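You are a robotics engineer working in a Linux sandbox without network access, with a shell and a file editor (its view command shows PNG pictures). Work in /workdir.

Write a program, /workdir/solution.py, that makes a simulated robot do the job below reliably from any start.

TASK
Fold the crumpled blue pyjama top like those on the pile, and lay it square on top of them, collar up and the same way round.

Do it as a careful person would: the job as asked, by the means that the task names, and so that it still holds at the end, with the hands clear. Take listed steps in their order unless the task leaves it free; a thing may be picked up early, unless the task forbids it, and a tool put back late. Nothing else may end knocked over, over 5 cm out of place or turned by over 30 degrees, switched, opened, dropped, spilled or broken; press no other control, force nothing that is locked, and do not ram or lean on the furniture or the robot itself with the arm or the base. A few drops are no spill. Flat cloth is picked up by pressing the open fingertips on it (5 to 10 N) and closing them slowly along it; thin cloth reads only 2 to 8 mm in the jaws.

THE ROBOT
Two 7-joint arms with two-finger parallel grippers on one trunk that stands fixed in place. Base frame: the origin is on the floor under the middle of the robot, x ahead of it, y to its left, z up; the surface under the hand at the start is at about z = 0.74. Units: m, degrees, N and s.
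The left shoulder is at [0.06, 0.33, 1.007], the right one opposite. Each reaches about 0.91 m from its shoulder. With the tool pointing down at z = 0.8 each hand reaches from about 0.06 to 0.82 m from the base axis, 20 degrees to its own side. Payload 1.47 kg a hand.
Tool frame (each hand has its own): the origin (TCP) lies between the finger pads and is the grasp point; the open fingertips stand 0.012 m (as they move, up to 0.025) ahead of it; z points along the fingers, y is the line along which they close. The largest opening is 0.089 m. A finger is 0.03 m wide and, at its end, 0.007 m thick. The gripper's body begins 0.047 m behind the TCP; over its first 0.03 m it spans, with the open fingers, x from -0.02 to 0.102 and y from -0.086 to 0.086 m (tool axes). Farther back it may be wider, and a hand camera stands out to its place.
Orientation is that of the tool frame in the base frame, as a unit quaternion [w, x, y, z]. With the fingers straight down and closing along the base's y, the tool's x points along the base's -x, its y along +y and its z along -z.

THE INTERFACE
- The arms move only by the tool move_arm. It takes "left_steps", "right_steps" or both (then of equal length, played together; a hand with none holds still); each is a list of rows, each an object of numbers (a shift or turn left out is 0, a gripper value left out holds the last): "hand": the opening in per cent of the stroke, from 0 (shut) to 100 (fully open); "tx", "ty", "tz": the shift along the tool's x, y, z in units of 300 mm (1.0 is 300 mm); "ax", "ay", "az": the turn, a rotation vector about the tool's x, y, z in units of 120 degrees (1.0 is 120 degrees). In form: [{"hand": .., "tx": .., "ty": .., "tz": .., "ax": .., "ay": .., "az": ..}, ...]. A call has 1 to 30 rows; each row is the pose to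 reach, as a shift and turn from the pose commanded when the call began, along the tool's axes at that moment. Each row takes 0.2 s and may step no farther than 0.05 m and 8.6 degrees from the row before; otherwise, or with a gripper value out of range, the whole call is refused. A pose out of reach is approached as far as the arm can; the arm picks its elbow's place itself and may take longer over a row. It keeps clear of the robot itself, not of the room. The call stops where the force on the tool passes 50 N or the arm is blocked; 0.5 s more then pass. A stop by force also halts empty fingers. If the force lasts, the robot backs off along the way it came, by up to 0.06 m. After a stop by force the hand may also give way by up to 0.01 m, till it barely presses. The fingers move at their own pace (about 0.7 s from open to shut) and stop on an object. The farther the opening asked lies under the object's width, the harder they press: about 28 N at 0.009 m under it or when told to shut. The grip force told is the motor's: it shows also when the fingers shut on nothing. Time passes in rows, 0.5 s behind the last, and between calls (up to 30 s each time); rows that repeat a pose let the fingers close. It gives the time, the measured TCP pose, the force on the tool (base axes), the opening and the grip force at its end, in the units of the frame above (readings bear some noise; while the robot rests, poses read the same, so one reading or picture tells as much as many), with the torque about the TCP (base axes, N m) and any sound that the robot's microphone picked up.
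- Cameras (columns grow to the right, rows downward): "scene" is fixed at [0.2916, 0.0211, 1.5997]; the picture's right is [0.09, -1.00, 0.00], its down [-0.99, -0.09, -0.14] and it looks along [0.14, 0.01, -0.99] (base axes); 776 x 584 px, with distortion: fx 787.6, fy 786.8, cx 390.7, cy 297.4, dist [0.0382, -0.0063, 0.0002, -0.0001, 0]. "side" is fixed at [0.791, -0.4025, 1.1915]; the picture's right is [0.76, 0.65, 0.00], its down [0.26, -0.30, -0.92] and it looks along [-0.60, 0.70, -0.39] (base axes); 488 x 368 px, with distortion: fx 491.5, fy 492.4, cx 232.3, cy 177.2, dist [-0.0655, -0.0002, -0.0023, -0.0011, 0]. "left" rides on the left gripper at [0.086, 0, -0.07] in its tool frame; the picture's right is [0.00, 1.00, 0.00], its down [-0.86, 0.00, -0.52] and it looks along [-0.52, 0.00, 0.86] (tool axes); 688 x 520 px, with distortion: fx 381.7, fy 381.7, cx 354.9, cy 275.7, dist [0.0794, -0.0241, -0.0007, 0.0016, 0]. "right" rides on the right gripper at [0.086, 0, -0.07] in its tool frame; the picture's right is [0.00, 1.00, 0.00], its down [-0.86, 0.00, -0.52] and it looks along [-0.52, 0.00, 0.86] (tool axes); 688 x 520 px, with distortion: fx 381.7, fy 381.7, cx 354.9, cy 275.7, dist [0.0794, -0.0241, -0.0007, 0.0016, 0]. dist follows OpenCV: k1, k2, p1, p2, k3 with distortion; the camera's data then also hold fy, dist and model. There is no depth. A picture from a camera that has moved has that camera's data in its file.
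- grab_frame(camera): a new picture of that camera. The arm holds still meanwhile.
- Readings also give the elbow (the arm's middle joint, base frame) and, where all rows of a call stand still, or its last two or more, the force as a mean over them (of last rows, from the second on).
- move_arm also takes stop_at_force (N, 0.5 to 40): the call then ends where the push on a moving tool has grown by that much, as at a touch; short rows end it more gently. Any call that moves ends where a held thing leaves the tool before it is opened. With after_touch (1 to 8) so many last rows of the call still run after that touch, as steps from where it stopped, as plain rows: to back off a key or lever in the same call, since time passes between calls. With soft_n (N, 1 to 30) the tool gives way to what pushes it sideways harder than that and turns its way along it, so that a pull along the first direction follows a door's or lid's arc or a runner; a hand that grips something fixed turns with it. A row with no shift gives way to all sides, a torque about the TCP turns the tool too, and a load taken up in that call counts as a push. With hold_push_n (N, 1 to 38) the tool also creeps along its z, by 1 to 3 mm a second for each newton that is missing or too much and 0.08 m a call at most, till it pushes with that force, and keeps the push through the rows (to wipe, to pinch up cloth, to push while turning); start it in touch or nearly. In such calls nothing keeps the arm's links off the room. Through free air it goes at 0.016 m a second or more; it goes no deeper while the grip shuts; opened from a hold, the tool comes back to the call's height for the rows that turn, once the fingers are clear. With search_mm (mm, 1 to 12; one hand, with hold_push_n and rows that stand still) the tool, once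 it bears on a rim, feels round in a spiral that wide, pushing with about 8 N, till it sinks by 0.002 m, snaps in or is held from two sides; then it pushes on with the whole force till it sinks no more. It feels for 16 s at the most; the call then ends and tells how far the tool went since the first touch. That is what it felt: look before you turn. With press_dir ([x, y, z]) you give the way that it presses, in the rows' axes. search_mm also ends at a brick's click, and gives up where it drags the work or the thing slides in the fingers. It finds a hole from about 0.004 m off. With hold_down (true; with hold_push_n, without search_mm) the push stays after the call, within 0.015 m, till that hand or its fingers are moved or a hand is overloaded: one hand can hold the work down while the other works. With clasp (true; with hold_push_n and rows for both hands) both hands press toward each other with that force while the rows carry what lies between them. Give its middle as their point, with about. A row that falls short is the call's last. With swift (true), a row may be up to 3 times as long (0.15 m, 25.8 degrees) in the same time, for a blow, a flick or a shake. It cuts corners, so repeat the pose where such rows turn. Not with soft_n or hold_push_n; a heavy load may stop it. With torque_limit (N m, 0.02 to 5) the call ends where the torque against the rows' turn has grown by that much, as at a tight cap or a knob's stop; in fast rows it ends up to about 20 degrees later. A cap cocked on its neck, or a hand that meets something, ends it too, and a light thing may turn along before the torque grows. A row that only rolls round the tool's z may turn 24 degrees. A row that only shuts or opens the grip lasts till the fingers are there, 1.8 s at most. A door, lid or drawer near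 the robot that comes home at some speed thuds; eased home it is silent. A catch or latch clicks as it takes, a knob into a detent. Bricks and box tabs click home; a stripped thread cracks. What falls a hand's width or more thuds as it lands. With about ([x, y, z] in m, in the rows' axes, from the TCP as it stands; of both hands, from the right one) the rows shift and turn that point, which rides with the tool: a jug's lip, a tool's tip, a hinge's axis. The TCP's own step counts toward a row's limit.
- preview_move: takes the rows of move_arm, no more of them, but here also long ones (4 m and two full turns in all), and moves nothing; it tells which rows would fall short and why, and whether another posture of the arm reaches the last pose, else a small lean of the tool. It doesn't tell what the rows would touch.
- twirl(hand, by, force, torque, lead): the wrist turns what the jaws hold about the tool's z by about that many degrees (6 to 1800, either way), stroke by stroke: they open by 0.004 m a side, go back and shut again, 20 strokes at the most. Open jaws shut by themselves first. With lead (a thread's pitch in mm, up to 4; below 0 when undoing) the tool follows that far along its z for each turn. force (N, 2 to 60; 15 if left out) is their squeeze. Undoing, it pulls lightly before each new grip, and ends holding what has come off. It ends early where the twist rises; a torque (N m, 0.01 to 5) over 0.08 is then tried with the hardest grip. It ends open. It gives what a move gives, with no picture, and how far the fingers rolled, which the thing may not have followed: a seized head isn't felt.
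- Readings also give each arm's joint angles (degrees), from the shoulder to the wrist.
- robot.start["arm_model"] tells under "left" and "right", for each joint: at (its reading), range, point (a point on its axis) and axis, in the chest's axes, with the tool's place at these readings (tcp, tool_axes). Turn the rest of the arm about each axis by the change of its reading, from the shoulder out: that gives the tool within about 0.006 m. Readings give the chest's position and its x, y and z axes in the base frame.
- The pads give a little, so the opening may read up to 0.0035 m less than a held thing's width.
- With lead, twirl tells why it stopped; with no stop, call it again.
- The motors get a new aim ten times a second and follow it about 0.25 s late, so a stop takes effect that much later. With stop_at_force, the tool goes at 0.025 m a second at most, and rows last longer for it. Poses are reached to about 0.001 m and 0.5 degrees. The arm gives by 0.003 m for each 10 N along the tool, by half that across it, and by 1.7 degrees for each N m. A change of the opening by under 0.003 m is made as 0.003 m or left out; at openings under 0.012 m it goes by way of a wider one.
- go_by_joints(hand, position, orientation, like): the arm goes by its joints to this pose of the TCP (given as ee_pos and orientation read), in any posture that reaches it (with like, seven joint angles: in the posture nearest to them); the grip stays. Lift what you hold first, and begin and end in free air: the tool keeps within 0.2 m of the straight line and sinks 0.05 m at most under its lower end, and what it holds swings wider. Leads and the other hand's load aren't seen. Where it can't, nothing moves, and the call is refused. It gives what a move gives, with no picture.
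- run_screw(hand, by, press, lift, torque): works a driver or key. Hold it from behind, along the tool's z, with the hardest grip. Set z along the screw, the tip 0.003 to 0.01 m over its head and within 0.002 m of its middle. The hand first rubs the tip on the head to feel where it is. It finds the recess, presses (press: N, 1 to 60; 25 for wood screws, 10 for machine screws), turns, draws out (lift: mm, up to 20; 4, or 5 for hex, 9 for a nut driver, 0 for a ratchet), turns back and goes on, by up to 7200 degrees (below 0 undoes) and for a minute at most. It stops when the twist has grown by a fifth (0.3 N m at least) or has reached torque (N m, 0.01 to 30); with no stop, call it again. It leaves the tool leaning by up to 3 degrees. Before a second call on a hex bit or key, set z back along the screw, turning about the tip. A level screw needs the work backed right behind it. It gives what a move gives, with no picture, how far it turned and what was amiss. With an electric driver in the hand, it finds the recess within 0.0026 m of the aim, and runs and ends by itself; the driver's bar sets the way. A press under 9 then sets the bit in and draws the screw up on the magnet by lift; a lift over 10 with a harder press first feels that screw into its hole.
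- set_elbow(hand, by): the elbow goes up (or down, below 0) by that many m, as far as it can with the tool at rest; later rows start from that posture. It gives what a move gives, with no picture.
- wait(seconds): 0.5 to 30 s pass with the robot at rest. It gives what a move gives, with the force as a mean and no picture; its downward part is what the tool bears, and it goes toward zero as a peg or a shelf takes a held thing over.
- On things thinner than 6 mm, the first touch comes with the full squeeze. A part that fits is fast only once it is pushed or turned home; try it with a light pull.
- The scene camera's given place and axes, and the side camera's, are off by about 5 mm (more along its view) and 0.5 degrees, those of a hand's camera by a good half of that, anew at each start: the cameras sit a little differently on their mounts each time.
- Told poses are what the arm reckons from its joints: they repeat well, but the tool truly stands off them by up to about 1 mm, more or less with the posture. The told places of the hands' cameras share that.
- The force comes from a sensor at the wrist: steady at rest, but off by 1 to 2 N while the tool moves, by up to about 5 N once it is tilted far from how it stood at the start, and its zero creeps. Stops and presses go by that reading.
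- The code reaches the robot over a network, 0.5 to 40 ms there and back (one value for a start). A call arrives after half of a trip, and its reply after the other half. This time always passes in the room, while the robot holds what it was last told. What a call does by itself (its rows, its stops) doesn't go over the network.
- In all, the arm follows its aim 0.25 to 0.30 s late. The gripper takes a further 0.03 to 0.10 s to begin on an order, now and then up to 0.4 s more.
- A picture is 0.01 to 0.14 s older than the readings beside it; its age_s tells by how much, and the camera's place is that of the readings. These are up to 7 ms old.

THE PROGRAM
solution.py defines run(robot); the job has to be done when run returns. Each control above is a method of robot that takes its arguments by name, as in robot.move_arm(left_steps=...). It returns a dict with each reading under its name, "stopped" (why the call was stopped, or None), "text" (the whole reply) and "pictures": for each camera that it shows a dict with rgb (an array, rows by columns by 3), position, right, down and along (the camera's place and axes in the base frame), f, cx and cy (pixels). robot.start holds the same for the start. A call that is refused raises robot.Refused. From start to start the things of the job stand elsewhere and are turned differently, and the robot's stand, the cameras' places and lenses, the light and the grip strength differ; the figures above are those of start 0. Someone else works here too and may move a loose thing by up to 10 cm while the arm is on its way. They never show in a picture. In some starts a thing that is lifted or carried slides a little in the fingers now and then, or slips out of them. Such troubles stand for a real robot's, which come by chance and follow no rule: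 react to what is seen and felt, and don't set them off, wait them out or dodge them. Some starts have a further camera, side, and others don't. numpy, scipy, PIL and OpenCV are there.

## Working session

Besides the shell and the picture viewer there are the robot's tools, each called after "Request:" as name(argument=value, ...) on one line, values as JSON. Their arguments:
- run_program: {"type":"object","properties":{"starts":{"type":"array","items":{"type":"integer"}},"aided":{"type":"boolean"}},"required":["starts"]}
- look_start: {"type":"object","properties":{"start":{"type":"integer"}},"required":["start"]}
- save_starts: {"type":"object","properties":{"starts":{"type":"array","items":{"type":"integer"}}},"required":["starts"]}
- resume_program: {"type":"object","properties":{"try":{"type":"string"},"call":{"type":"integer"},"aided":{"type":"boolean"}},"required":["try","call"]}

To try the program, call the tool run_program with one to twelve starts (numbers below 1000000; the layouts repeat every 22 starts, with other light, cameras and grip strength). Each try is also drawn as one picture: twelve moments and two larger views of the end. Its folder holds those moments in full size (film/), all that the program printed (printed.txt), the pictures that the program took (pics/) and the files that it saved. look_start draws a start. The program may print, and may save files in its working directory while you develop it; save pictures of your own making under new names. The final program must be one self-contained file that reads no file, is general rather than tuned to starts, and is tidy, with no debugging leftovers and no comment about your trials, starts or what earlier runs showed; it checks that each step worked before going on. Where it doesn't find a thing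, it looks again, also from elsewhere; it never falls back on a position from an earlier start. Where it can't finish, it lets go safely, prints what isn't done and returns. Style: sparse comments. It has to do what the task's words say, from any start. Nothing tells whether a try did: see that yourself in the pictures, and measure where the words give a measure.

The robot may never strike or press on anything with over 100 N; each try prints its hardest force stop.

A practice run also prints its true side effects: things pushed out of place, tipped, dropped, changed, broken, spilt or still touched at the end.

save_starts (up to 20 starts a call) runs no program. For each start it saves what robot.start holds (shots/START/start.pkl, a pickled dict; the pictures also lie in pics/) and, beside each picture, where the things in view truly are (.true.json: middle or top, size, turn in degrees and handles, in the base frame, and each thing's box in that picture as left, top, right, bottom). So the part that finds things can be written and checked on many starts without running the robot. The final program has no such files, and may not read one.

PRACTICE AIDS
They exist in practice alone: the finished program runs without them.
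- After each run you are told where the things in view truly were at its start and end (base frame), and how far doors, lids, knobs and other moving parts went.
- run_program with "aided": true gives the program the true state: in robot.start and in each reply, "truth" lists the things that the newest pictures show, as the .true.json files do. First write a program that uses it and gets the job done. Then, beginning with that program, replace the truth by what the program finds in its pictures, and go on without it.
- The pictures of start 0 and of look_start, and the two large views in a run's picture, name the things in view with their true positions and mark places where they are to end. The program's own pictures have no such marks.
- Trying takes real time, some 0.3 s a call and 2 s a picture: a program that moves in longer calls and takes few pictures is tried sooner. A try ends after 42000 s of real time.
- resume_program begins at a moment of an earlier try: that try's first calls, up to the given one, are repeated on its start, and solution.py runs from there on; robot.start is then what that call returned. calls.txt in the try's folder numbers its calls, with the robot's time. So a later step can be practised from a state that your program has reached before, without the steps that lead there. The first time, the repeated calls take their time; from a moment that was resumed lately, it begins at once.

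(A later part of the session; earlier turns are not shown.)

```bash
cd /workdir && ls src dev && cat build.sh && wc -l src/* && cat dev/t_collar.py
```

```text
dev:
ab.py
acts.py
base.py
brief.py
crop.py
data.py
debug.py
e1.py
e2.py
ed.py
elb2.py
elbows.py
ends.py
ids.py
ids0.py
kin.py
lg.sh
looks.py
maps.py
mock.py
ms.py
placed.py
plansim.py
prim.py
r1.py
r2.py
r3.py
rs.py
runmock.py
sheet.py
show.py
stages.py
sum.sh
t_cmp.py
t_cmp2.py
t_col.py
t_col2.py
t_collar.py
t_crease.py
t_edge.py
t_edge2.py
t_feas.py
t_fit.py
t_fit2.py
t_half.py
t_lay.py
t_motif.py
t_place.py
t_q.py
t_relay.py
t_relay2.py
t_seg.py
t_seg2.py
t_sides.py
t_stack.py
t_survey.py
t_tab.py
t_tab2.py
t_travel.py
t_travel2.py
t_tri.py
t_unrec.py
tools.py
tr.py
v1.py
x1.py
x2.py
x3.py
x4.py

src:
a_head.py
b_arms.py
c_sight.py
d_shirt.py
e_eyes.py
f_hands.py
g_spread.py
h_fold.py
i_stack.py
j_job.py
#!/bin/bash
# build.sh OUT [extra dev files]
out=$1; shift
cat /workdir/src/[a-z]_*.py "$@" > $out
   69 src/a_head.py
  324 src/b_arms.py
  257 src/c_sight.py
  135 src/d_shirt.py
  203 src/e_eyes.py
  387 src/f_hands.py
  259 src/g_spread.py
   96 src/h_fold.py
  170 src/i_stack.py
   37 src/j_job.py
 1937 total
import glob,re,sys,os,ast,numpy as np
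sys.path.insert(0,'/tmp')
from lib import *
TRUE={101:-.012,102:-.002,103:.014,105:-.008,106:-.006,107:.001,108:-.003,109:-.003,110:-.005,111:.002,112:.012,113:-.006,114:-.005,115:.006,116:.029,118:-.018,119:-.005,120:.012,121:.014,123:-.005,124:.018}
def collar(box):
    hull=box.own(cv2.convexHull(box.blob.outline.astype(np.float32))[:,0].astype(float))
    edges=np.stack([hull,np.roll(hull,1,0)],1)
    far=edges[(edges[...,0]>box.length/2-0.03).all(1)]
    e=far[np.argmax(abs(far[:,0,1]-far[:,1,1]))]
    return e.mean(0),abs(e[0,1]-e[1,1])
for r in sorted(glob.glob('/workdir/runs/02[23]_*')):
    s=int(r.split('start')[1]); ms=sorted(int(re.findall(r'/m(\d+)\.npz',f)[0]) for f in glob.glob(r+'/m*.npz')); k=-1; out=[]
    L=open(r+'/log.txt').read().split('\n')
    for i,l in enumerate(L):
        if l.startswith('FOUND'): k+=1; kind=l.split()[1]
        if l.startswith('BOX'):
            ax=float(l.split('axis')[1].split()[0]); b=Box(Blob(np.load(f'{r}/m{ms[k]:02d}.npz')['mask'],0.1),way(ax))
            if kind=='pile': pile=b
            elif b.length<0.3:
                c,w=collar(b); on=length(b.centre-pile.centre)<0.04
                out.append(f"{'P' if on else 't'} own {c[1]:+.3f} w{w:.3f}"+(f" pile {pile.own(b.place(*c))[1]:+.3f}" if on else ''))
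    print(s,TRUE.get(s),' | '.join(out[-4:]))
```

```bash
cd /workdir && diff -r src_023 src
```

```text
diff -r src_023/c_sight.py src/c_sight.py
234a235,241
>     def collar(self):
>         """The middle between the collar's tips, which hold up the longest stretch of the hull at that end."""
>         hull = cv2.convexHull(self.blob.outline.astype(np.float32))[:, 0]
>         stretches = np.stack([hull, np.roll(hull, 1, 0)], 1)
>         along, aside = self.own(stretches).T
>         return stretches[np.argmax(abs(aside[0] - aside[1]) * (along.min(0) > self.length / 2 - 0.03))].mean(0)
> 
diff -r src_023/f_hands.py src/f_hands.py
6,7c6,7
< LAST_FRESH_START, MOST_PINCHES = 32, 44
< LAY_RUN = 0.07
---
> LAST_FRESH_START, MOST_PINCHES = 36, 50
> HOVER, LAY_RUN = 0.11, 0.07
106c106
<         over = {h: self.arms.leaned(h, shifted(p, z=0.11))[0] for h, p in poses.items()}
---
>         over = {h: self.arms.leaned(h, shifted(p, z=HOVER))[0] for h, p in poses.items()}
109c109,113
<         return self.arms.feasible(rows, idle) and all(map(self.over_pile, rows.values()))
---
>         return (self.arms.feasible(rows, idle) and all(map(self.over_pile, rows.values()))
>                 and self.arms.clearance({**idle, **self.hover(poses)}) > 0.008)
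> 
>     def hover(self, poses):
>         return self.arms.splayed({h: shifted(p, z=HOVER) for h, p in poses.items()})
136c140
<         arms.travel(arms.splayed({h: shifted(p, z=0.11) for h, p in resting.items()}), spot.opening)
---
>         arms.travel(self.hover(resting), spot.opening)
diff -r src_023/g_spread.py src/g_spread.py
151c151
<         self.moves, self.passed_up = [], 0
---
>         self.moves, self.passed_up, self.failures = [], 0, 0
235a236,237
>         if self.failures > 1:
>             return self.untangle(outlook, blob)
241c243
<         elif blob.motif is None and foldable(fit):
---
>         elif blob.motif is None and self.moves[-2:] != ['fold', 'fold'] and foldable(fit):
256c258
<             self.hands.attempt(self.hands.lay, plan)
---
>             self.failures = 0 if self.hands.attempt(self.hands.lay, plan) else self.failures + 1
diff -r src_023/i_stack.py src/i_stack.py
9c9
< MOTIF_FROM_COLLAR = np.array([-0.135, 0.015])
---
> COLLAR_TO_MOTIF = 0.135
148d147
<         motif = top.own(top.blob.motif) - [top.length / 2, 0] - MOTIF_FROM_COLLAR
151c150,152
<                    abs(wrap(heading(top.axis) - heading(pile.axis))) / 6, abs(motif / [0.028, 0.02]).max())
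---
>                    abs(wrap(heading(top.axis) - heading(pile.axis))) / 6,
>                    *(abs(box.own(top.collar())[1]) / 0.021 for box in (top, pile)),
>                    abs(top.length / 2 - top.own(top.blob.motif)[0] - COLLAR_TO_MOTIF) / 0.028)
```

```bash
cd /workdir && ./build.sh /tmp/lib.py && sed -e 's/c,w=collar(b); on=/c,w=collar(b); c2=b.own(b.collar()); on=/' -e 's/w{w:.3f}"/w{w:.3f} d{length(c-c2):.4f}"/' dev/t_collar.py > /tmp/tc2.py && timeout 200 python /tmp/tc2.py
```

```text
101 -0.012 t own +0.010 w0.080 d0.0000 | P own -0.004 w0.100 d0.0000 pile -0.013
102 -0.002 t own +0.002 w0.088 d0.0000 | P own -0.002 w0.103 d0.0000 pile -0.004
103 0.014 P own -0.013 w0.066 d0.0000 pile -0.014 | t own +0.024 w0.077 d0.0000 | t own -0.001 w0.058 d0.0000 | P own -0.014 w0.052 d0.0000 pile -0.011
104 None t own -0.021 w0.094 d0.0000 | P own +0.007 w0.101 d0.0000 pile -0.021 | P own -0.026 w0.105 d0.0000 pile -0.011 | P own +0.040 w0.033 d0.0000 pile +0.057
105 -0.008 t own +0.001 w0.101 d0.0000 | P own +0.001 w0.104 d0.0000 pile -0.008
106 -0.006 t own -0.011 w0.083 d0.0000 | P own +0.004 w0.106 d0.0000 pile +0.015 | P own -0.004 w0.104 d0.0000 pile -0.006
107 0.001 t own +0.003 w0.098 d0.0000 | P own -0.003 w0.105 d0.0000 pile +0.002
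108 -0.003 t own +0.012 w0.066 d0.0000 | P own +0.018 w0.102 d0.0000 pile +0.031 | P own -0.030 w0.055 d0.0000 pile -0.047
109 -0.003 t own +0.006 w0.105 d0.0000 | P own -0.008 w0.102 d0.0000 pile -0.003
110 -0.005 t own -0.014 w0.118 d0.0000 | t own -0.001 w0.106 d0.0000 | P own -0.006 w0.107 d0.0000 pile -0.006
111 0.002 t own -0.004 w0.099 d0.0000 | P own +0.002 w0.095 d0.0000 pile +0.025 | P own -0.001 w0.098 d0.0000 pile -0.016 | P own +0.005 w0.095 d0.0000 pile +0.002
112 0.012 t own -0.001 w0.103 d0.0000 | P own +0.000 w0.100 d0.0000 pile +0.009
113 -0.006 t own +0.012 w0.099 d0.0000 | P own -0.012 w0.105 d0.0000 pile -0.025 | P own -0.011 w0.107 d0.0000 pile -0.003
114 -0.005 t own +0.009 w0.103 d0.0000 | P own -0.008 w0.102 d0.0000 pile -0.022 | P own -0.010 w0.101 d0.0000 pile -0.006
115 0.006 t own -0.009 w0.062 d0.0000 | P own +0.000 w0.102 d0.0000 pile +0.007
116 0.029 t own -0.022 w0.103 d0.0000 | P own +0.029 w0.097 d0.0000 pile +0.051 | P own +0.020 w0.102 d0.0000 pile +0.029
117 None 
118 -0.018 t own +0.005 w0.095 d0.0000 | P own -0.019 w0.109 d0.0000 pile -0.019
119 -0.005 t own -0.006 w0.099 d0.0000 | t own -0.007 w0.106 d0.0000 | P own -0.003 w0.105 d0.0000 pile -0.007
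120 0.012 t own +0.002 w0.099 d0.0000 | P own -0.002 w0.105 d0.0000 pile +0.011
121 0.014 t own -0.014 w0.102 d0.0000 | P own +0.010 w0.100 d0.0000 pile +0.028 | P own +0.009 w0.103 d0.0000 pile +0.013
122 None t own +0.005 w0.095 d0.0000
123 -0.005 t own +0.010 w0.090 d0.0000 | P own -0.011 w0.107 d0.0000 pile -0.006
124 0.018 t own -0.013 w0.100 d0.0000 | P own +0.017 w0.092 d0.0000 pile +0.025
```

```bash
cd /workdir && cat src/a_head.py src/b_arms.py
```

```text
"""Spread a crumpled top, fold it like those on the pile and lay it on them.

A hand pose is [x, y, z, yaw, lean_x, lean_y]: the place of the shut fingertips,
the heading of the camera's side, and the way the fingers lean (degrees).
"""
import collections
import contextlib
import copy
import dataclasses
import itertools
import math

import cv2
import numpy as np
from scipy import ndimage, stats
from scipy.spatial.transform import Rotation

HANDS = ('left', 'right')
SIDE = {'left': 1, 'right': -1}
TIP = 0.025
STROKE = 0.089
TABLE_HEIGHT = 0.74


class Trouble(Exception):
    """A step failed; the job goes on from a new look."""


class GiveUp(Exception):
    """The job can't be finished."""


def unit(v):
    v = np.asarray(v, float)
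    return v / np.maximum(np.linalg.norm(v, axis=-1, keepdims=True), 1e-9)


def length(v):
    return np.linalg.norm(v, axis=-1)


def across(v):
    return np.stack([-v[..., 1], v[..., 0]], -1)


def heading(v):
    return np.degrees(np.arctan2(v[..., 1], v[..., 0]))


def way(degrees):
    return np.stack([np.cos(np.radians(degrees)), np.sin(np.radians(degrees))], -1)


def dot(a, b):
    return (a * b).sum(-1)


def turned(points, degrees):
    u = way(degrees)
    return points[..., :1] * u + points[..., 1:] * across(u)


def excess(value, scale):
    return (np.maximum(value, 0) / scale) ** 2


def wrap(degrees, period=360):
    return (degrees + period / 2) % period - period / 2


# ---------------------------------------------------------------- arms

UPPER_ARM, FOREARM, WRIST_OFFSET, HAND_LENGTH = 0.298, 0.351, 0.076, 0.272
HAND_BALLS = np.array([[0, 0, -0.025, 0.028], [0, 0.035, -0.09, 0.04], [0, -0.035, -0.09, 0.04],
                       [-0.01, 0, -0.135, 0.06], [0.095, 0, -0.11, 0.028], [0, 0, -0.2, 0.05],
                       [0, 0, -0.27, 0.058]])
ARM_RADII = np.r_[HAND_BALLS[:, 3], 0.072, 0.055, 0.055, 0.06, 0.072, 0.06, 0.08]
YAW_RANGE = 155
ELBOW_ROOM = 0.04


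def tool_axes(poses):
    poses = np.atleast_2d(poses)
    lean = Rotation.from_rotvec(np.c_[poses[:, 5], -poses[:, 4], np.zeros(len(poses))], degrees=True)
    return (lean * Rotation.from_euler('z', poses[:, 3:4], degrees=True)).as_matrix() * [1, -1, -1]


def pose_of(tip, axes, about):
    """The pose with these tool axes whose yaw is nearest to `about`."""
    lean = unit(axes[:2, 2]) * math.degrees(math.acos(min(1.0, -axes[2, 2])))
    yaw = heading((tool_axes(np.r_[tip, 0, lean])[0].T @ axes)[:2, 0] * [1, -1])
    return np.r_[tip, about + wrap(yaw - about), lean]


def lean_axis(poses):
    angle = np.radians(length(poses[:, 4:]))[:, None]
    return np.c_[unit(poses[:, 4:]) * np.sin(angle), -np.cos(angle)]


def shifted(pose, xy=(0.0, 0.0), z=0.0):
    return pose + np.r_[xy, z, 0, 0, 0]


def tip_retreat(gap):
    return 0.013 * (gap / STROKE) ** 2


def overhang(pose, gap):
    """How far the lowest corner of the fingers lies under the pose's point."""
    x, y, z = abs(tool_axes(pose)[0, 2])
    return max(0.008 * x, 0.0155 * x - 0.004 * z) + (gap / 2 + 0.007) * y - tip_retreat(gap) * z


class Arms:
    """Reach, clearance and motion of the two arms."""

    def __init__(self, robot):
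        self.robot = robot
        self.state = dict(robot.start)
        self.shoulder = {'left': np.array([0.06, 0.33, 1.007]), 'right': np.array([0.06, -0.33, 1.007])}
        self.elbow_room = dict.fromkeys(HANDS, ELBOW_ROOM)

    def bearing(self, hand, points):
        return heading(np.asarray(points)[..., :2] - self.shoulder[hand][:2])

    def pose(self, hand):
        w, x, y, z = self.state[hand + '_orientation']
        axes = Rotation.from_quat([x, y, z, w]).as_matrix()
        tip = np.array(self.state[hand + '_ee_pos']) + TIP * axes[:, 2]
        return pose_of(tip, axes, self.bearing(hand, tip) + SIDE[hand] * self.state[hand + '_joint angles'][6])

    def gap(self, hand):
        return self.state[hand + '_finger_gap']

    def force(self, hand):
        return np.array(self.state[hand + '_ft_force'])

    def limb(self, hand, poses):
        """The places of wrist and elbow, with the elbow up."""
        axis, shoulder = lean_axis(poses), self.shoulder[hand]
        flange = poses[:, :3] - HAND_LENGTH * axis
        out = unit((flange - shoulder) * [1, 1, 0])
        wrist = flange - WRIST_OFFSET * unit(out - dot(out, axis)[:, None] * axis)
        span = np.clip(length(wrist - shoulder), 0.1, UPPER_ARM + FOREARM - 1e-3)[:, None]
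        chord = unit(wrist - shoulder)
        along = (UPPER_ARM ** 2 - FOREARM ** 2 + span ** 2) / (2 * span)
        up = unit([0, 0, 1] - chord[:, 2:] * chord)
        return wrist, shoulder + along * chord + np.sqrt(np.maximum(UPPER_ARM ** 2 - along ** 2, 0)) * up

    def extension(self, hand, poses):
        """The wrist's distance from the shoulder, a margin (degrees) from being cramped, and how far the elbow is back."""
        wrist, elbow = self.limb(hand, poses)
        chord = wrist - self.shoulder[hand]
        slopes = [heading(np.c_[-v[:, 2], dot(v[:, :2], unit(chord[:, :2]))]) for v in (wrist - elbow, lean_axis(poses))]
        out, back = (dot(v[:, :2], way(self.bearing(hand, poses))) for v in (chord, self.shoulder[hand] - elbow))
        return length(chord), np.minimum(slopes[0] - slopes[1] - 18, (out - 0.15) * 200), back

    def reaches(self, hand, poses):
        poses = np.atleast_2d(poses)
        span, margin, _ = self.extension(hand, poses)
        return (span < 0.638) & (margin > 0) & (abs(poses[:, 3] - self.bearing(hand, poses)) < YAW_RANGE)

    def strain(self, hand, points, z=None):
        """A rough cost of having the hand at the points; without a height, of pinching there."""
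        radius = length(points - self.shoulder[hand][:2])
        most = 0.845 if z is None else np.interp(z, [0.74, 1.0, 1.2, 1.3], [0.86, 0.88, 0.84, 0.78])
        return (excess(radius - most + 0.16, 0.1) + excess(0.33 - radius, 0.05)
                + (z is None) * excess(radius - 0.785, 0.02) + 50 * ((radius > most) | (points[..., 0] < 0.21)))

    def pair_strain(self, left, right, z=None):
        """A rough cost of having both hands at the points, each beside the other's arm."""
        cost = self.strain('left', left, z) + self.strain('right', right, z)
        for hand, own, other in (('left', left, right), ('right', right, left)):
            arm, apart = unit(own - self.shoulder[hand][:2]), other - own
            beside = np.where(dot(apart, arm) > 0, length(apart), -SIDE[hand] * dot(apart, across(arm)))
            cost = cost + excess(np.minimum(0.25, length(apart)) - beside, 0.05)
        return cost

    def crowding(self, left, right):
        """A rough cost of having the hands close together where they can't lean apart."""
        middle, apart = (left + right) / 2, 0.16 * unit(left - right)
        return sum(excess(length(middle + SIDE[h] * apart - self.shoulder[h][:2]) - 0.69, 0.024) for h in HANDS)

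    def leaned(self, hand, poses):
        """The poses, leaning outward or inward as far as the arm's reach needs."""
        poses = np.array(np.atleast_2d(poses), float)
        outward = way(self.bearing(hand, poses))
        for _ in range(70):
            span, margin, back = self.extension(hand, poses)
            lean = dot(poses[:, 4:], outward)
            far = (span > 0.63) & (lean < np.where(poses[:, 2] > 0.9, 70, 52))
            near = ((margin < 6) | (back > self.elbow_room[hand])) & (span < 0.6) & (lean > -25)
            if not (far | near).any():
                break
            poses[:, 4:] += 1.5 * outward * (far * 1.0 - near)[:, None]
        return poses

    def balls(self, hand, poses):
        poses = np.atleast_2d(poses)
        wrist, elbow = self.limb(hand, poses)
        forearm = wrist[:, None] + np.linspace(0, 1, 5)[:, None] * (elbow - wrist)[:, None]
        upper = elbow[:, None] + np.array([[0.5], [1]]) * (self.shoulder[hand] - elbow)[:, None]
        tool = poses[:, None, :3] + np.einsum('nij,kj->nki', tool_axes(poses), HAND_BALLS[:, :3])
        return np.concatenate([tool, forearm, upper], 1)

    def clearance(self, poses):
        """The least room between the arms; a hand without poses stays where it is."""
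        a, b = (self.balls(h, poses[h] if h in poses else self.pose(h)) for h in HANDS)
        return (length(a[:, :, None] - b[:, None]) - ARM_RADII[:, None] - ARM_RADII).min()

    def splayed(self, keys):
        """The key poses; those of two hands lean away from each other as far as room between the arms needs."""
        keys = {h: np.array(np.atleast_2d(poses)) for h, poses in keys.items()}
        for _ in range(16 * (len(keys) - 1)):
            keys = {h: self.leaned(h, poses) for h, poses in keys.items()}
            apart = self.balls('left', keys['left'])[:, :, None] - self.balls('right', keys['right'])[:, None]
            lacking = np.maximum(0.028 + ARM_RADII[:, None] + ARM_RADII - length(apart), 0)
            if not lacking.any():
                break
            for hand, poses in keys.items():
                poses[:, 4:] -= 1.5 * SIDE[hand] * unit((unit(apart) * lacking[..., None]).sum((1, 2))[:, :2])
        return keys

    def trace(self, keys, begin=None, step=0.045):
        """Poses, row by row, along the straight legs between the key poses."""
        keys = {h: np.vstack([begin[h] if begin else self.pose(h), k]) for h, k in keys.items()}
        count = min(len(k) for k in keys.values())
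        ticks = np.linspace(0, count - 1, 16 * (count - 1) + 1)
        fine = {h: self.leaned(h, np.c_[[np.interp(ticks, range(count), c) for c in k.T]].T)
                for h, k in keys.items()}
        effort = np.zeros(len(ticks) - 1)
        for h, poses in fine.items():
            extra = poses - np.c_[[np.interp(ticks, range(count), c) for c in keys[h].T]].T
            poses -= extra[0] * np.maximum(0, 1 - ticks)[:, None]
            change = np.diff(poses, axis=0)
            turn = np.hypot(change[:, 3], length(change[:, 4:]))
            effort = np.maximum(effort, np.maximum(length(change[:, :3]) / step, turn / 7.5))
        spent = np.r_[0, np.cumsum(effort + 1e-6)]
        marks = np.concatenate([np.linspace(a, b, max(1, math.ceil(b - a - 0.05)) + 1)[1:]
                                for a, b in zip(spent[:-1:16], spent[16::16])])
        return {h: np.c_[[np.interp(marks, spent, c) for c in poses.T]].T for h, poses in fine.items()}

    def feasible(self, rows, idle=None):
        return (all(self.reaches(h, poses).all() for h, poses in rows.items())
                and self.clearance({**(idle or {}), **rows}) > 0.012)

    def play(self, rows, gaps=None, **options):
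        """Send poses row by row, with one opening or one for each row."""
        count = len(next(iter(rows.values())))
        for first in range(0, count, 30):
            steps = {}
            for hand, poses in rows.items():
                now = self.pose(hand)
                axes = tool_axes(now)[0]
                part = np.array(poses[first:first + 30])
                aims = tool_axes(part)
                shifts = (part[:, :3] - TIP * aims[:, :, 2] - now[:3] + TIP * axes[:, 2]) @ axes
                turns = Rotation.from_matrix(axes.T @ aims).as_rotvec(degrees=True)
                values, last = np.c_[shifts / 0.3, turns / 120], np.zeros(6)
                for row in values:
                    change = row - last
                    last += change / max(1, length(change[:3]) * 0.3 / 0.049, length(change[3:]) * 120 / 8.4)
                    row[:] = last
                steps[hand + '_steps'] = [dict(zip(('tx', 'ty', 'tz', 'ax', 'ay', 'az'), row))
                                          for row in values.tolist()]
                if gaps is not None:
                    for row, gap in zip(steps[hand + '_steps'], np.broadcast_to(gaps, count)[first:]):
                        row['hand'] = min(100.0, 100 * float(gap) / STROKE)
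            self.state = self.robot.move_arm(**steps, **options)
            if self.state['stopped'] and 'stop_at_force' not in options:
                raise Trouble(self.state['stopped'])

    def move(self, keys, gaps=None, step=0.045, **options):
        self.play(self.trace(keys, step=step), gaps, **options)

    def travel(self, goals, gaps=None):
        """Move through free air: together, else in turn, if need be after making room."""
        for hand, keys in goals.items():
            if self.elbow_room[hand] < 0.2 and self.swings_out(hand, keys[0]):
                self.by_joints(hand, self.parked(hand))
        least = min(0.006, self.clearance({}) - 0.003)
        middle = np.mean([keys[0][:2] for keys in goals.values()], 0)
        above = {h: [shifted(keys[0], z=0.12), *keys] for h, keys in goals.items()}
        apart = {h: [shifted(keys[0], 0.07 * unit(keys[0][:2] - middle), 0.05), *keys] for h, keys in goals.items()}
        for ahead, goal in itertools.product(self.detours(), (goals, above, apart)):
            for order in ([goal], *([{h: goal[h]} for h in hands] for hands in itertools.permutations(goal))):
                at, moves = {h: self.pose(h) for h in HANDS}, []
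                for keys in ahead + order:
                    moves.append(self.trace(keys, at))
                    if self.clearance({**at, **moves[-1]}) <= least:
                        break
                    at.update({h: rows[-1] for h, rows in moves[-1].items()})
                else:
                    for rows in moves:
                        self.play(rows, gaps)
                    return
        raise Trouble('the arms are in each other\'s way')

    def detours(self):
        """Moves that make room: none, to the parking places, and there after a step aside."""
        parked = {h: [self.parked(h)] for h in HANDS}
        yield from ([], [parked], *([{h: parked[h]}] for h in HANDS))
        for hand, (angle, far) in itertools.product(HANDS, [(0, 0), *itertools.product(range(0, 360, 45), [0.1])]):
            aside = self.leaned(hand, shifted(self.pose(hand), far * way(angle), 0.14 - far))
            if self.reaches(hand, aside)[0]:
                for hands in (HANDS, HANDS[::-1]):
                    yield [{hand: aside}, *({h: parked[h]} for h in hands)]

    def parked(self, hand):
        return np.array([0.46, SIDE[hand] * 0.35, 1.16, 0, 0, 0])

    def swings_out(self, hand, goal):
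        """Whether a straight move to the goal may turn the elbow out to the side."""
        outward = SIDE[hand] * (self.bearing(hand, goal) - self.bearing(hand, self.pose(hand)))
        rolled = abs(self.state[hand + '_joint angles'][2])
        return outward + rolled > 25 and self.extension(hand, np.array([goal]))[2][0] > -0.08

    def by_joints(self, hand, pose):
        """Whether the arm has gone to the pose with the elbow up and the wrist far from its limits."""
        pose = self.leaned(hand, pose)[0]
        axes = tool_axes(pose)[0]
        x, y, z, w = Rotation.from_matrix(axes).as_quat().tolist()
        bearing = float(self.bearing(hand, pose))
        like = [-SIDE[hand] * bearing, -10, 0, 95, 0, 65, SIDE[hand] * float(pose[3] - bearing)]
        try:
            self.state = self.robot.go_by_joints(hand=hand, position=(pose[:3] - TIP * axes[:, 2]).tolist(),
                                                 orientation=[w, x, y, z], like=like)
        except self.robot.Refused:
            return False
        return True

    def unwind(self, hand, pose):
        if not self.by_joints(hand, pose):
            self.travel({hand: [pose]})

    def wound_up(self, hand):
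        """Whether the elbow has strayed far from the upright plane, or the upper arm is rolled over."""
        elbow = self.limb(hand, self.pose(hand)[None])[1][0]
        return abs(self.state[hand + '_joint angles'][2]) > 60 or length(elbow - self.state[hand + '_elbow']) > 0.15

    def straighten(self, hand):
        """Give the shoulder's joints room to either side; the hand ends where it is."""
        pose = self.pose(hand)
        if self.wound_up(hand):
            self.unwind(hand, self.parked(hand))
            self.travel({hand: [pose]})
        if abs(self.state[hand + '_joint angles'][2]) > 22:
            self.unwind(hand, pose)

    def grip_choices(self, hand, spot, z, goal, turn=0.0):
        """Poses for a pinch at the spot with their costs, cheapest first; the hand goes on to the goal, turning."""
        bearing = self.bearing(hand, spot.point)
        yaws = heading(spot.closing) + 90 + np.arange(-450, 450, 15.0)
        yaw, pitch, roll = (g.ravel() for g in np.meshgrid(
            yaws[abs(yaws - bearing) < YAW_RANGE - 4], np.arange(-25, 41, 5.0), np.unique([0, spot.roll / 2, spot.roll])))
        jaws = across(way(yaw))
        lean = way(yaw) * pitch[:, None] + jaws * (roll * (jaws @ spot.inward))[:, None]
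        poses = np.c_[np.tile([*spot.point, z], (len(yaw), 1)), yaw, lean]
        twist = abs(yaw + turn - self.bearing(hand, goal))
        cost = (spot.care * (wrap(yaw - heading(spot.closing) - 90, 180) / 30) ** 2 + ((spot.roll - roll) / 20) ** 2
                + ((pitch - way(yaw) @ spot.lean) / 28) ** 2 + excess(abs(pitch) - 25, 6)
                + 0.3 * ((yaw - bearing) / 90) ** 2 + 0.3 * (twist / 90) ** 2 + excess(twist - YAW_RANGE + 8, 12))
        good = self.reaches(hand, poses) & self.reaches(hand, shifted(poses, z=0.05))
        order = np.argsort(cost[good])
        return poses[good][order], cost[good][order]

    def grips(self, choices, limit=6):
        """The cheapest unlike sets of pinch poses, with their costs, that keep the hands apart."""
        if not all(len(cost) for _, cost in choices.values()):
            return []
        if len(choices) == 1:
            (hand, (poses, cost)), = choices.items()
            ranked = ((c, {hand: p}) for p, c in zip(poses, cost))
        else:
            ranked = self.grip_pairs(*choices['left'], *choices['right'])
        found = []
        for cost, poses in ranked:
            if all(max(abs(poses[h][3:] - other[h][3:]).max() for h in poses) > 19 for _, other in found):
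                found.append((cost, poses))
                if len(found) == limit:
                    break
        return found

    def grip_pairs(self, left, left_cost, right, right_cost):
        a, b = self.balls('left', left[:160]), self.balls('right', right[:160])
        total = left_cost[:160, None] + right_cost[:160]
        order = np.argsort(total, axis=None)
        for batch in np.array_split(order, max(1, len(order) // 500)):
            i, j = np.unravel_index(batch, total.shape)
            room = (length(a[i][:, :, None] - b[j][:, None]) - ARM_RADII[:, None] - ARM_RADII).min((1, 2))
            for k in np.flatnonzero(room > 0.02):
                yield total[i[k], j[k]], {'left': left[i[k]], 'right': right[j[k]]}
```

```bash
cd /workdir && cat src/c_sight.py src/d_shirt.py
```

```text
# ---------------------------------------------------------------- pictures

CELL = 0.002
MAP_X, MAP_Y = np.arange(0.1, 1.15, CELL), np.arange(-1.1, 1.1, CELL)
HAND_CAMERA = np.array([0.086, 0.0, -0.07 - TIP])
CORNER_INSET = 0.021


def to_cells(points):
    """Base x, y -> column, row of the table map."""
    return (np.asarray(points)[..., ::-1] - [MAP_Y[0], MAP_X[0]]) / CELL


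def from_cells(cells):
    return (np.asarray(cells, float) * CELL + [MAP_Y[0], MAP_X[0]])[..., ::-1]


def sample(layer, points, order=1):
    cells = to_cells(points)
    return ndimage.map_coordinates(layer, [cells[..., 1], cells[..., 0]], order=order, mode='nearest')


def project(picture, points):
    offset = (points - picture['position']).astype(np.float32)
    depth = np.maximum(offset @ picture['along'].astype(np.float32), 1e-3)
    x, y = (offset @ picture[k].astype(np.float32) / depth for k in ('right', 'down'))
    k1, k2, p1, p2, k3 = map(float, picture.get('dist', np.zeros(5)))
    r2 = np.minimum(x * x + y * y, 2.0)
    gain = 1 + r2 * (k1 + r2 * (k2 + r2 * k3))
    u = picture['cx'] + picture['f'] * (x * gain + 2 * p1 * x * y + p2 * (r2 + 2 * x * x))
    v = picture['cy'] + picture.get('fy', picture['f']) * (y * gain + p1 * (r2 + 2 * y * y) + 2 * p2 * x * y)
    return u.astype(np.float32), v.astype(np.float32)


def unproject(picture, pixels, z):
    lens = np.array([[picture['f'], 0, picture['cx']], [0, picture.get('fy', picture['f']), picture['cy']], [0, 0, 1]])
    flat = cv2.undistortPoints(np.asarray(pixels, float).reshape(-1, 1, 2), lens,
                               np.asarray(picture.get('dist', np.zeros(5)), float))[:, 0]
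    rays = picture['along'] + flat[:, :1] * picture['right'] + flat[:, 1:] * picture['down']
    return (picture['position'] + rays * (z - picture['position'][2]) / rays[:, 2:])[:, :2]


def past_fingers(picture):
    """The pixels of a hand camera's picture that the open fingers leave free."""
    rows, columns = picture['rgb'].shape[:2]
    free = np.zeros((rows, columns), np.uint8)
    free[5:-3, 3:-3] = 1
    for side in (1, -1):
        edge = np.array([[0.32, 0.135], [0.255, 0.33], [0.34, 0.8], [1.2, 0.8], [0.52, 0.135]]) * [side, 1]
        cv2.fillPoly(free, [np.int32(edge * picture['f'] + [picture['cx'], picture['cy']])], 0)
    return free


def blueness(rgb):
    r, g, b = cv2.split(cv2.GaussianBlur(rgb.astype(np.float32), (0, 0), 0.8))
    return np.minimum((b - 0.8 * r - 0.2 * g - 3) / (b + r + 14) - 0.025, 3 * (b - g) / (b + g + 14))


def greenness(rgb):
    r, g, b = cv2.split(cv2.GaussianBlur(rgb.astype(np.float32), (0, 0), 0.8))
    return 0.75 * (g - np.maximum(r, b) - 2) / (g + 14)


def either_top(rgb):
    return np.maximum(blueness(rgb), greenness(rgb))


def print_warmth(rgb):
    """How warm the colour is where blue cloth lies round it."""
    cloth = cv2.morphologyEx(np.uint8(blueness(rgb) > 0), cv2.MORPH_CLOSE, np.ones((15, 15), np.uint8))
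    cloth = cv2.erode(np.uint8(ndimage.binary_fill_holes(cloth)), np.ones((5, 5), np.uint8))
    r, g, b = cv2.split(cv2.GaussianBlur(rgb.astype(np.float32), (0, 0), 0.8))
    return np.where(cloth, (np.minimum(r, 1.2 * g) - b) / (b + r + 14), np.float32(-0.3))


def contrast(rgb):
    soft = np.log(cv2.GaussianBlur(rgb.astype(np.float32), (0, 0), 1.5) + 12)
    return np.hypot(cv2.Sobel(soft, -1, 1, 0), cv2.Sobel(soft, -1, 0, 1)).max(2) / 8


def plain(rgb):
    """One where the picture shows an even surface that isn't blue."""
    return np.float32((contrast(rgb) < 0.011) & (blueness(rgb) < -0.02))


class Map:
    """Hand camera pictures laid on a level plane."""

    def __init__(self, pictures, z):
        self.pictures = pictures
        plane = np.stack([*np.meshgrid(MAP_X, MAP_Y, indexing='ij'), np.full((len(MAP_X), len(MAP_Y)), z)], -1)
        self.lookups, self.weights = [], []
        for picture in pictures:
            lookup = project(picture, plane)
            steep = (picture['position'][2] - z) / length(plane - picture['position'])
            self.lookups.append(lookup)
            self.weights.append(cv2.remap(past_fingers(picture), *lookup, cv2.INTER_NEAREST) * steep ** 12)
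        self.seen = sum(self.weights) > 0

    def layer(self, measure):
        parts = (weight * cv2.remap(measure(picture['rgb']), *lookup, cv2.INTER_LINEAR)
                 for picture, lookup, weight in zip(self.pictures, self.lookups, self.weights))
        return sum(parts) / (sum(self.weights) + 1e-12)

    def patch(self, measure, table, brink):
        """The patch round the place on the table that has most of a colour, which the light may share."""
        beyond = (MAP_X > brink)[:, None]
        strength = ndimage.uniform_filter(np.where(table & beyond & self.seen, self.layer(measure), -0.1), 25)
        least = 0.3 * max(0.0, strength.max() - 0.14)
        mask = beyond & (self.layer(lambda rgb: np.clip(measure(rgb) - least, -0.1, 0.1)) > 0)
        labels = ndimage.label(grown(grown(grown(mask, -0.002), 0.006), -0.004))[0]
        return ndimage.binary_fill_holes((labels == labels.flat[np.argmax(strength)]) & (labels > 0))


def grown(mask, by):
    """The mask widened by so many metres, or shrunk if below zero."""
    size = 2 * round(abs(by) / CELL) + 1
    disc = cv2.getStructuringElement(cv2.MORPH_ELLIPSE, (size, size))
    return (cv2.dilate if by > 0 else cv2.erode)(mask.astype(np.uint8), disc) > 0


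def largest(mask):
    labels, count = ndimage.label(mask)
    return labels == 1 + np.argmax(np.bincount(labels.ravel())[1:]) if count else mask


def resample(loop, spacing):
    loop = np.vstack([loop, loop[:1]])
    run = np.r_[0, np.cumsum(length(np.diff(loop, axis=0)))]
    marks = np.arange(0, run[-1], spacing)
    return np.c_[np.interp(marks, run, loop[:, 0]), np.interp(marks, run, loop[:, 1])]


def signed_distance(mask):
    mask = mask.astype(np.uint8)
    outside, inside = (cv2.distanceTransform(m, cv2.DIST_L2, 5) for m in (1 - mask, mask))
    return np.where(mask, 0.5 - inside, outside - 0.5) * CELL


class Blob:
    """A silhouette on the map; cloth that hangs over the table's brink is not part of it."""

    def __init__(self, mask, brink):
        self.mask, self.brink = mask, brink
        self.motif = None
        self.area = mask.sum() * CELL ** 2
        self.centre = from_cells(np.argwhere(mask).mean(0)[::-1])
        self.distance = signed_distance(mask)
        contour = max(cv2.findContours(mask.astype(np.uint8), cv2.RETR_EXTERNAL, cv2.CHAIN_APPROX_NONE)[0], key=len)
        smooth = ndimage.gaussian_filter1d(from_cells(contour[:, 0]), 1.0, axis=0, mode='wrap')
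        self.outline = resample(smooth, 0.003)

    def with_motif(self, warm):
        """The silhouette with the light print of the top's front in it, if that shows."""
        inside = self.distance < -0.005
        light = warm > np.median(warm[inside]) + 0.13
        if (light & inside).sum() * CELL ** 2 < 6e-5:
            return self
        notch = grown(grown(self.mask, 0.04), -0.04) & grown(light & inside, 0.045)
        whole = Blob(self.mask | notch, self.brink)
        whole.motif = from_cells(np.median(np.argwhere(light & (whole.distance < -0.005)), 0)[::-1])
        return whole

    def tips(self, arm=9):
        """Convex corners of the outline as (point, inward direction, angle), sharpest first."""
        before, after = (unit(np.roll(self.outline, k, 0) - self.outline) for k in (arm, -arm))
        inward = unit(before + after)
        angle = np.degrees(np.arccos(np.clip((before * after).sum(1), -1, 1)))
        angle[sample(self.distance, self.outline + 0.008 * inward) > 0] = 180
        sharpest = (angle == ndimage.minimum_filter1d(angle, 13, mode='wrap')) & (angle < 145)
        return sorted(((self.outline[i], inward[i], angle[i]) for i in np.flatnonzero(sharpest)), key=lambda t: t[2])

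    def ends(self):
        """The two points of the outline that lie farthest apart."""
        apart = length(self.outline[:, None] - self.outline)
        return self.outline[list(np.unravel_index(np.argmax(apart), apart.shape))]

    def apex_edge(self, shortest, longest):
        """The ends of the straightest edge of such a length from a corner far off the long axis, or None."""
        ends = self.ends()
        corners = np.array([point for point, _, _ in self.tips(14)] + list(ends))
        chords = sample(self.distance, np.linspace(corners[:, None], corners, 25))
        apex, apart = abs((corners - ends[0]) @ across(unit(ends[1] - ends[0]))) > 0.14, length(corners[:, None] - corners)
        bends = np.where(apex & (apart > shortest) & (apart < longest), np.maximum(-chords, 2 * chords).max(0), np.inf)
        return corners[list(np.unravel_index(np.argmin(bends), bends.shape))] if bends.min() < 0.04 else None

    def inward(self, point, reach=0.05):
        cloth = from_cells(np.argwhere(self.mask)[:, ::-1])
        return unit(cloth[length(cloth - point) < reach].mean(0) - point)

    def corner(self, guess, inward, within):
        """The outermost point of the outline near a guess."""
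        away = length(self.outline - guess)
        near = away < max(within, away.min() + 0.015)
        return self.outline[near][np.argmin((self.outline[near] - guess) @ inward + 0.25 * away[near])]

    def edge(self, origin, outward, span):
        """The straight line along the outline's side beyond a stretch through the origin: middle and normal."""
        along = across(outward)
        marks = np.linspace(-span / 2, span / 2, 25)
        rays = origin + marks[:, None, None] * along + np.arange(0, 0.35, 0.001)[:, None] * outward
        inside = sample(self.distance, rays) < 0
        reach = (inside * np.arange(inside.shape[1])).max(1) * 0.001
        slope, middle = stats.theilslopes(reach, marks, method='joint')[:2]
        return origin + middle * outward, unit(outward - slope * along)


class Box:
    """The rectangle of a folded top; its axis points to the collar, and its grips lie at the other end's corners."""

    def __init__(self, blob, axis):
        self.blob, self.centre = blob, blob.centre
        for _ in range(2):
            (left, left_way), (right, right_way) = (blob.edge(self.centre, s * across(axis), 0.12) for s in (1, -1))
            axis = unit(across(right_way - left_way))
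            self.centre = (left + right) / 2
        self.axis, self.width = axis, (left - right) @ across(axis)
        along = (blob.outline - self.centre) @ axis
        foot = (blob.edge(self.centre, -axis, 0.12)[0] - self.centre) @ axis
        self.length = along.max() - foot
        self.centre = self.centre + axis * (along.max() + foot) / 2
        self.fill = blob.area / (self.width * self.length)
        self.spill = (abs(self.own(blob.outline)) - [self.length / 2, self.width / 2]).max()
        sideways = np.outer([1, -1], across(axis))
        inside = [blob.edge(self.place(0.04 - self.length / 2), out, 0.03)[0] - CORNER_INSET * out for out in sideways]
        self.grips = self.own(np.array([blob.edge(point, -axis, 0.02)[0] for point in inside]))

    def own(self, points):
        return turned(points - self.centre, -heading(self.axis))

    def place(self, along, aside=0.0):
        return self.centre + along * self.axis + aside * across(self.axis)

    def collar(self):
        """The middle between the collar's tips, which hold up the longest stretch of the hull at that end."""
        hull = cv2.convexHull(self.blob.outline.astype(np.float32))[:, 0]
        stretches = np.stack([hull, np.roll(hull, 1, 0)], 1)
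        along, aside = self.own(stretches).T
        return stretches[np.argmax(abs(aside[0] - aside[1]) * (along.min(0) > self.length / 2 - 0.03))].mean(0)

    def moved(self, centre, axis):
        box = copy.copy(self)
        box.centre, box.axis = centre, axis
        return box

    def corners(self):
        return np.array([self.place(a * self.length, b * self.width) for a in (0.5, -0.5) for b in (0.5, -0.5)])


def collar_way(blob):
    """The way to a folded top's collar: the end of its long axis that has the emptier corners."""
    corners = cv2.boxPoints(cv2.minAreaRect(blob.outline.astype(np.float32)))
    axis = unit(max(np.diff(corners[:3], axis=0), key=length))
    empty = sample(blob.distance, corners) * np.sign((corners - blob.centre) @ axis)
    return axis * np.sign(empty.sum())


# ---------------------------------------------------------------- the top's pattern

HALF_PATTERN = np.array([[0, -0.208], [0.155, -0.208], [0.157, 0.046], [0.196, 0.038], [0.241, 0.113],
                         [0.19, 0.148], [0.14, 0.175], [0.05, 0.215], [0, 0.205]])
PATTERN = np.vstack([HALF_PATTERN, HALF_PATTERN[-2:0:-1] * [-1, 1]])
PATTERN_RIM = resample(PATTERN, 0.025)
FINE_RIM = resample(PATTERN, 0.008)
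HEM_LINE, COLLAR_LINE = HALF_PATTERN[:, 1].min(), HALF_PATTERN[:, 1].max()
MOTIF = np.array([0.0, 0.076])
CORNERS = {(name, side): (HALF_PATTERN[corner] * [side, 1], unit(np.multiply(inward, [side, 1])))
           for side in (1, -1) for name, corner, inward in (('hem', 1, (-1, 1)), ('cuff', 4, (-1, -0.15)))}
UNFOLDED = 1.0


def pattern_layer():
    mask = np.zeros((501, 501), np.uint8)
    cv2.fillPoly(mask, [np.int32(np.round((PATTERN / CELL + 250) * 16))], 1, shift=4)
    return signed_distance(mask)


PATTERN_DISTANCE = pattern_layer()


def pattern_distance(points):
    cells = points / CELL + 250
    return ndimage.map_coordinates(PATTERN_DISTANCE, [cells[..., 1], cells[..., 0]], order=1, mode='nearest')


def mirrored(points, normal, offset):
    return points - 2 * (dot(points, normal) - offset)[..., None] * normal


def folded(points, normal, offset):
    return points - 2 * np.maximum(dot(points, normal) - offset, 0)[..., None] * normal


def loss(errors):
    return np.log1p((errors / 0.008) ** 2).mean(-1)


def best_guess(misfits, guesses):
    """Robust least squares from several guesses at once."""
    steps = np.array([0.002, 0.002, 0.6, 0.6, 0.002])
    for _ in range(20):
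        errors = misfits(guesses)
        slopes = np.stack([misfits(guesses + s) - errors for s in np.diag(steps)], -1)
        weighted = (slopes / (1 + (errors[..., None] / 0.008) ** 2)).transpose(0, 2, 1)
        change = np.linalg.solve(weighted @ slopes + 1e-6 * np.eye(5), weighted @ errors[..., None])
        guesses = guesses - change[..., 0] * steps
    errors = misfits(guesses)
    best = np.argmin(loss(errors))
    return guesses[best], errors[best]


def rim_misfits(guesses, blob, rim):
    """For rows of x, y, turn, heading and offset of a crease: how far the rim lies outside the silhouette."""
    rim = guesses[:, None, :2] + turned(folded(rim, way(guesses[:, 3:4]), guesses[:, 4:5]), guesses[:, 2:3])
    hanging = np.maximum(blob.brink + 0.006 - rim[..., 0], 0)
    rim[..., 0] += hanging
    outside = sample(blob.distance, rim)
    free = np.where(guesses[:, 4:5] > UNFOLDED / 2, 0.09, 0.03)
    return np.where(hanging > 0, np.maximum(outside, 0), outside) + 0.25 * np.maximum(hanging - free, 0)


def misfits(guesses, blob, outline):
    """How far the pattern lies outside the silhouette, and the outline off the pattern's."""
    normal, offset = way(guesses[:, 3:4]), guesses[:, 4:5]
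    points = turned(outline - guesses[:, None, :2], -guesses[:, 2:3])
    layers = np.minimum(pattern_distance(points), pattern_distance(mirrored(points, normal, offset)))
    apart = np.maximum(layers, dot(points, normal) - offset)
    return np.c_[np.maximum(rim_misfits(guesses, blob, PATTERN_RIM), 0),
                 np.where(outline[:, 0] < blob.brink + 0.008, np.maximum(apart, 0), apart)]


class Fit:
    """The pattern, flat or folded once, laid over a silhouette."""

    def __init__(self, blob, guess, errors):
        self.blob, self.guess = blob, guess
        self.centre, self.turn, self.normal, self.offset = guess[:2], guess[2], way(guess[3]), guess[4]
        self.error, self.worst = loss(errors), abs(errors).max()

    @classmethod
    def search(cls, blob, guesses):
        outline, guesses = resample(blob.outline, 0.018), np.array(guesses, float)
        guesses = guesses[np.argsort(loss(misfits(guesses, blob, outline[::2])))[:40]]
        return cls(blob, *best_guess(lambda g: misfits(g, blob, outline), guesses))

    @classmethod
    def flat(cls, blob):
        return cls.search(blob, [[*blob.centre, turn, 0, UNFOLDED] for turn in range(0, 360, 15)])

    @classmethod
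    def creased(cls, blob):
        grid = np.stack(np.meshgrid(*[np.arange(-0.25, 0.25, 0.015)] * 2), -1).reshape(-1, 2)
        cloth = grid[pattern_distance(grid) < 0]
        guesses = []
        for crease, offset in itertools.product(range(-90, 270, 15), np.arange(0, 0.2, 0.03)):
            normal = way(crease)
            points = folded(cloth, normal, offset)
            twice = pattern_distance(mirrored(cloth, normal, offset)) < 0
            middle = np.average(points, 0, 1 / (1 + twice))
            guesses += [[*(blob.centre - turned(middle, turn)), turn, crease, offset] for turn in range(0, 360, 15)]
        return cls.search(blob, guesses)

    def followed(self, blob, crease, normal):
        """The flat fit, moved along with the part of the outline that a fold has left as it was."""
        outline = resample(self.blob.outline, 0.008)
        rim = self.own(outline[((outline - crease) @ normal < -0.025) & (outline[:, 0] > blob.brink + 0.008)])
        return Fit(blob, *best_guess(lambda g: rim_misfits(g, blob, rim), self.guess[None]))

    def place(self, points):
        return self.centre + turned(folded(np.asarray(points, float), self.normal, self.offset), self.turn)

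    def own(self, points):
        return turned(points - self.centre, -self.turn)

    def missing(self, points):
        return rim_misfits(self.guess[None], self.blob, np.atleast_2d(points))[0]

    def crease_distance(self, point):
        """How far the point lies in the part that is turned over."""
        return point @ self.normal - self.offset

    def doubled(self, point):
        return pattern_distance(mirrored(point, self.normal, self.offset)[None])[0] < 0.015

    def front_chance(self):
        """The chance that the part which isn't turned over lies front up."""
        shows = 1.0 if self.blob.motif is not None else 0.3 if self.doubled(MOTIF) else 0.0
        return 0.5 - (shows - 0.5) * np.clip(self.crease_distance(MOTIF) / 0.025, -1, 1)

    def agrees(self):
        return self.blob.motif is None or length(self.blob.motif - self.place(MOTIF)) < 0.06
```

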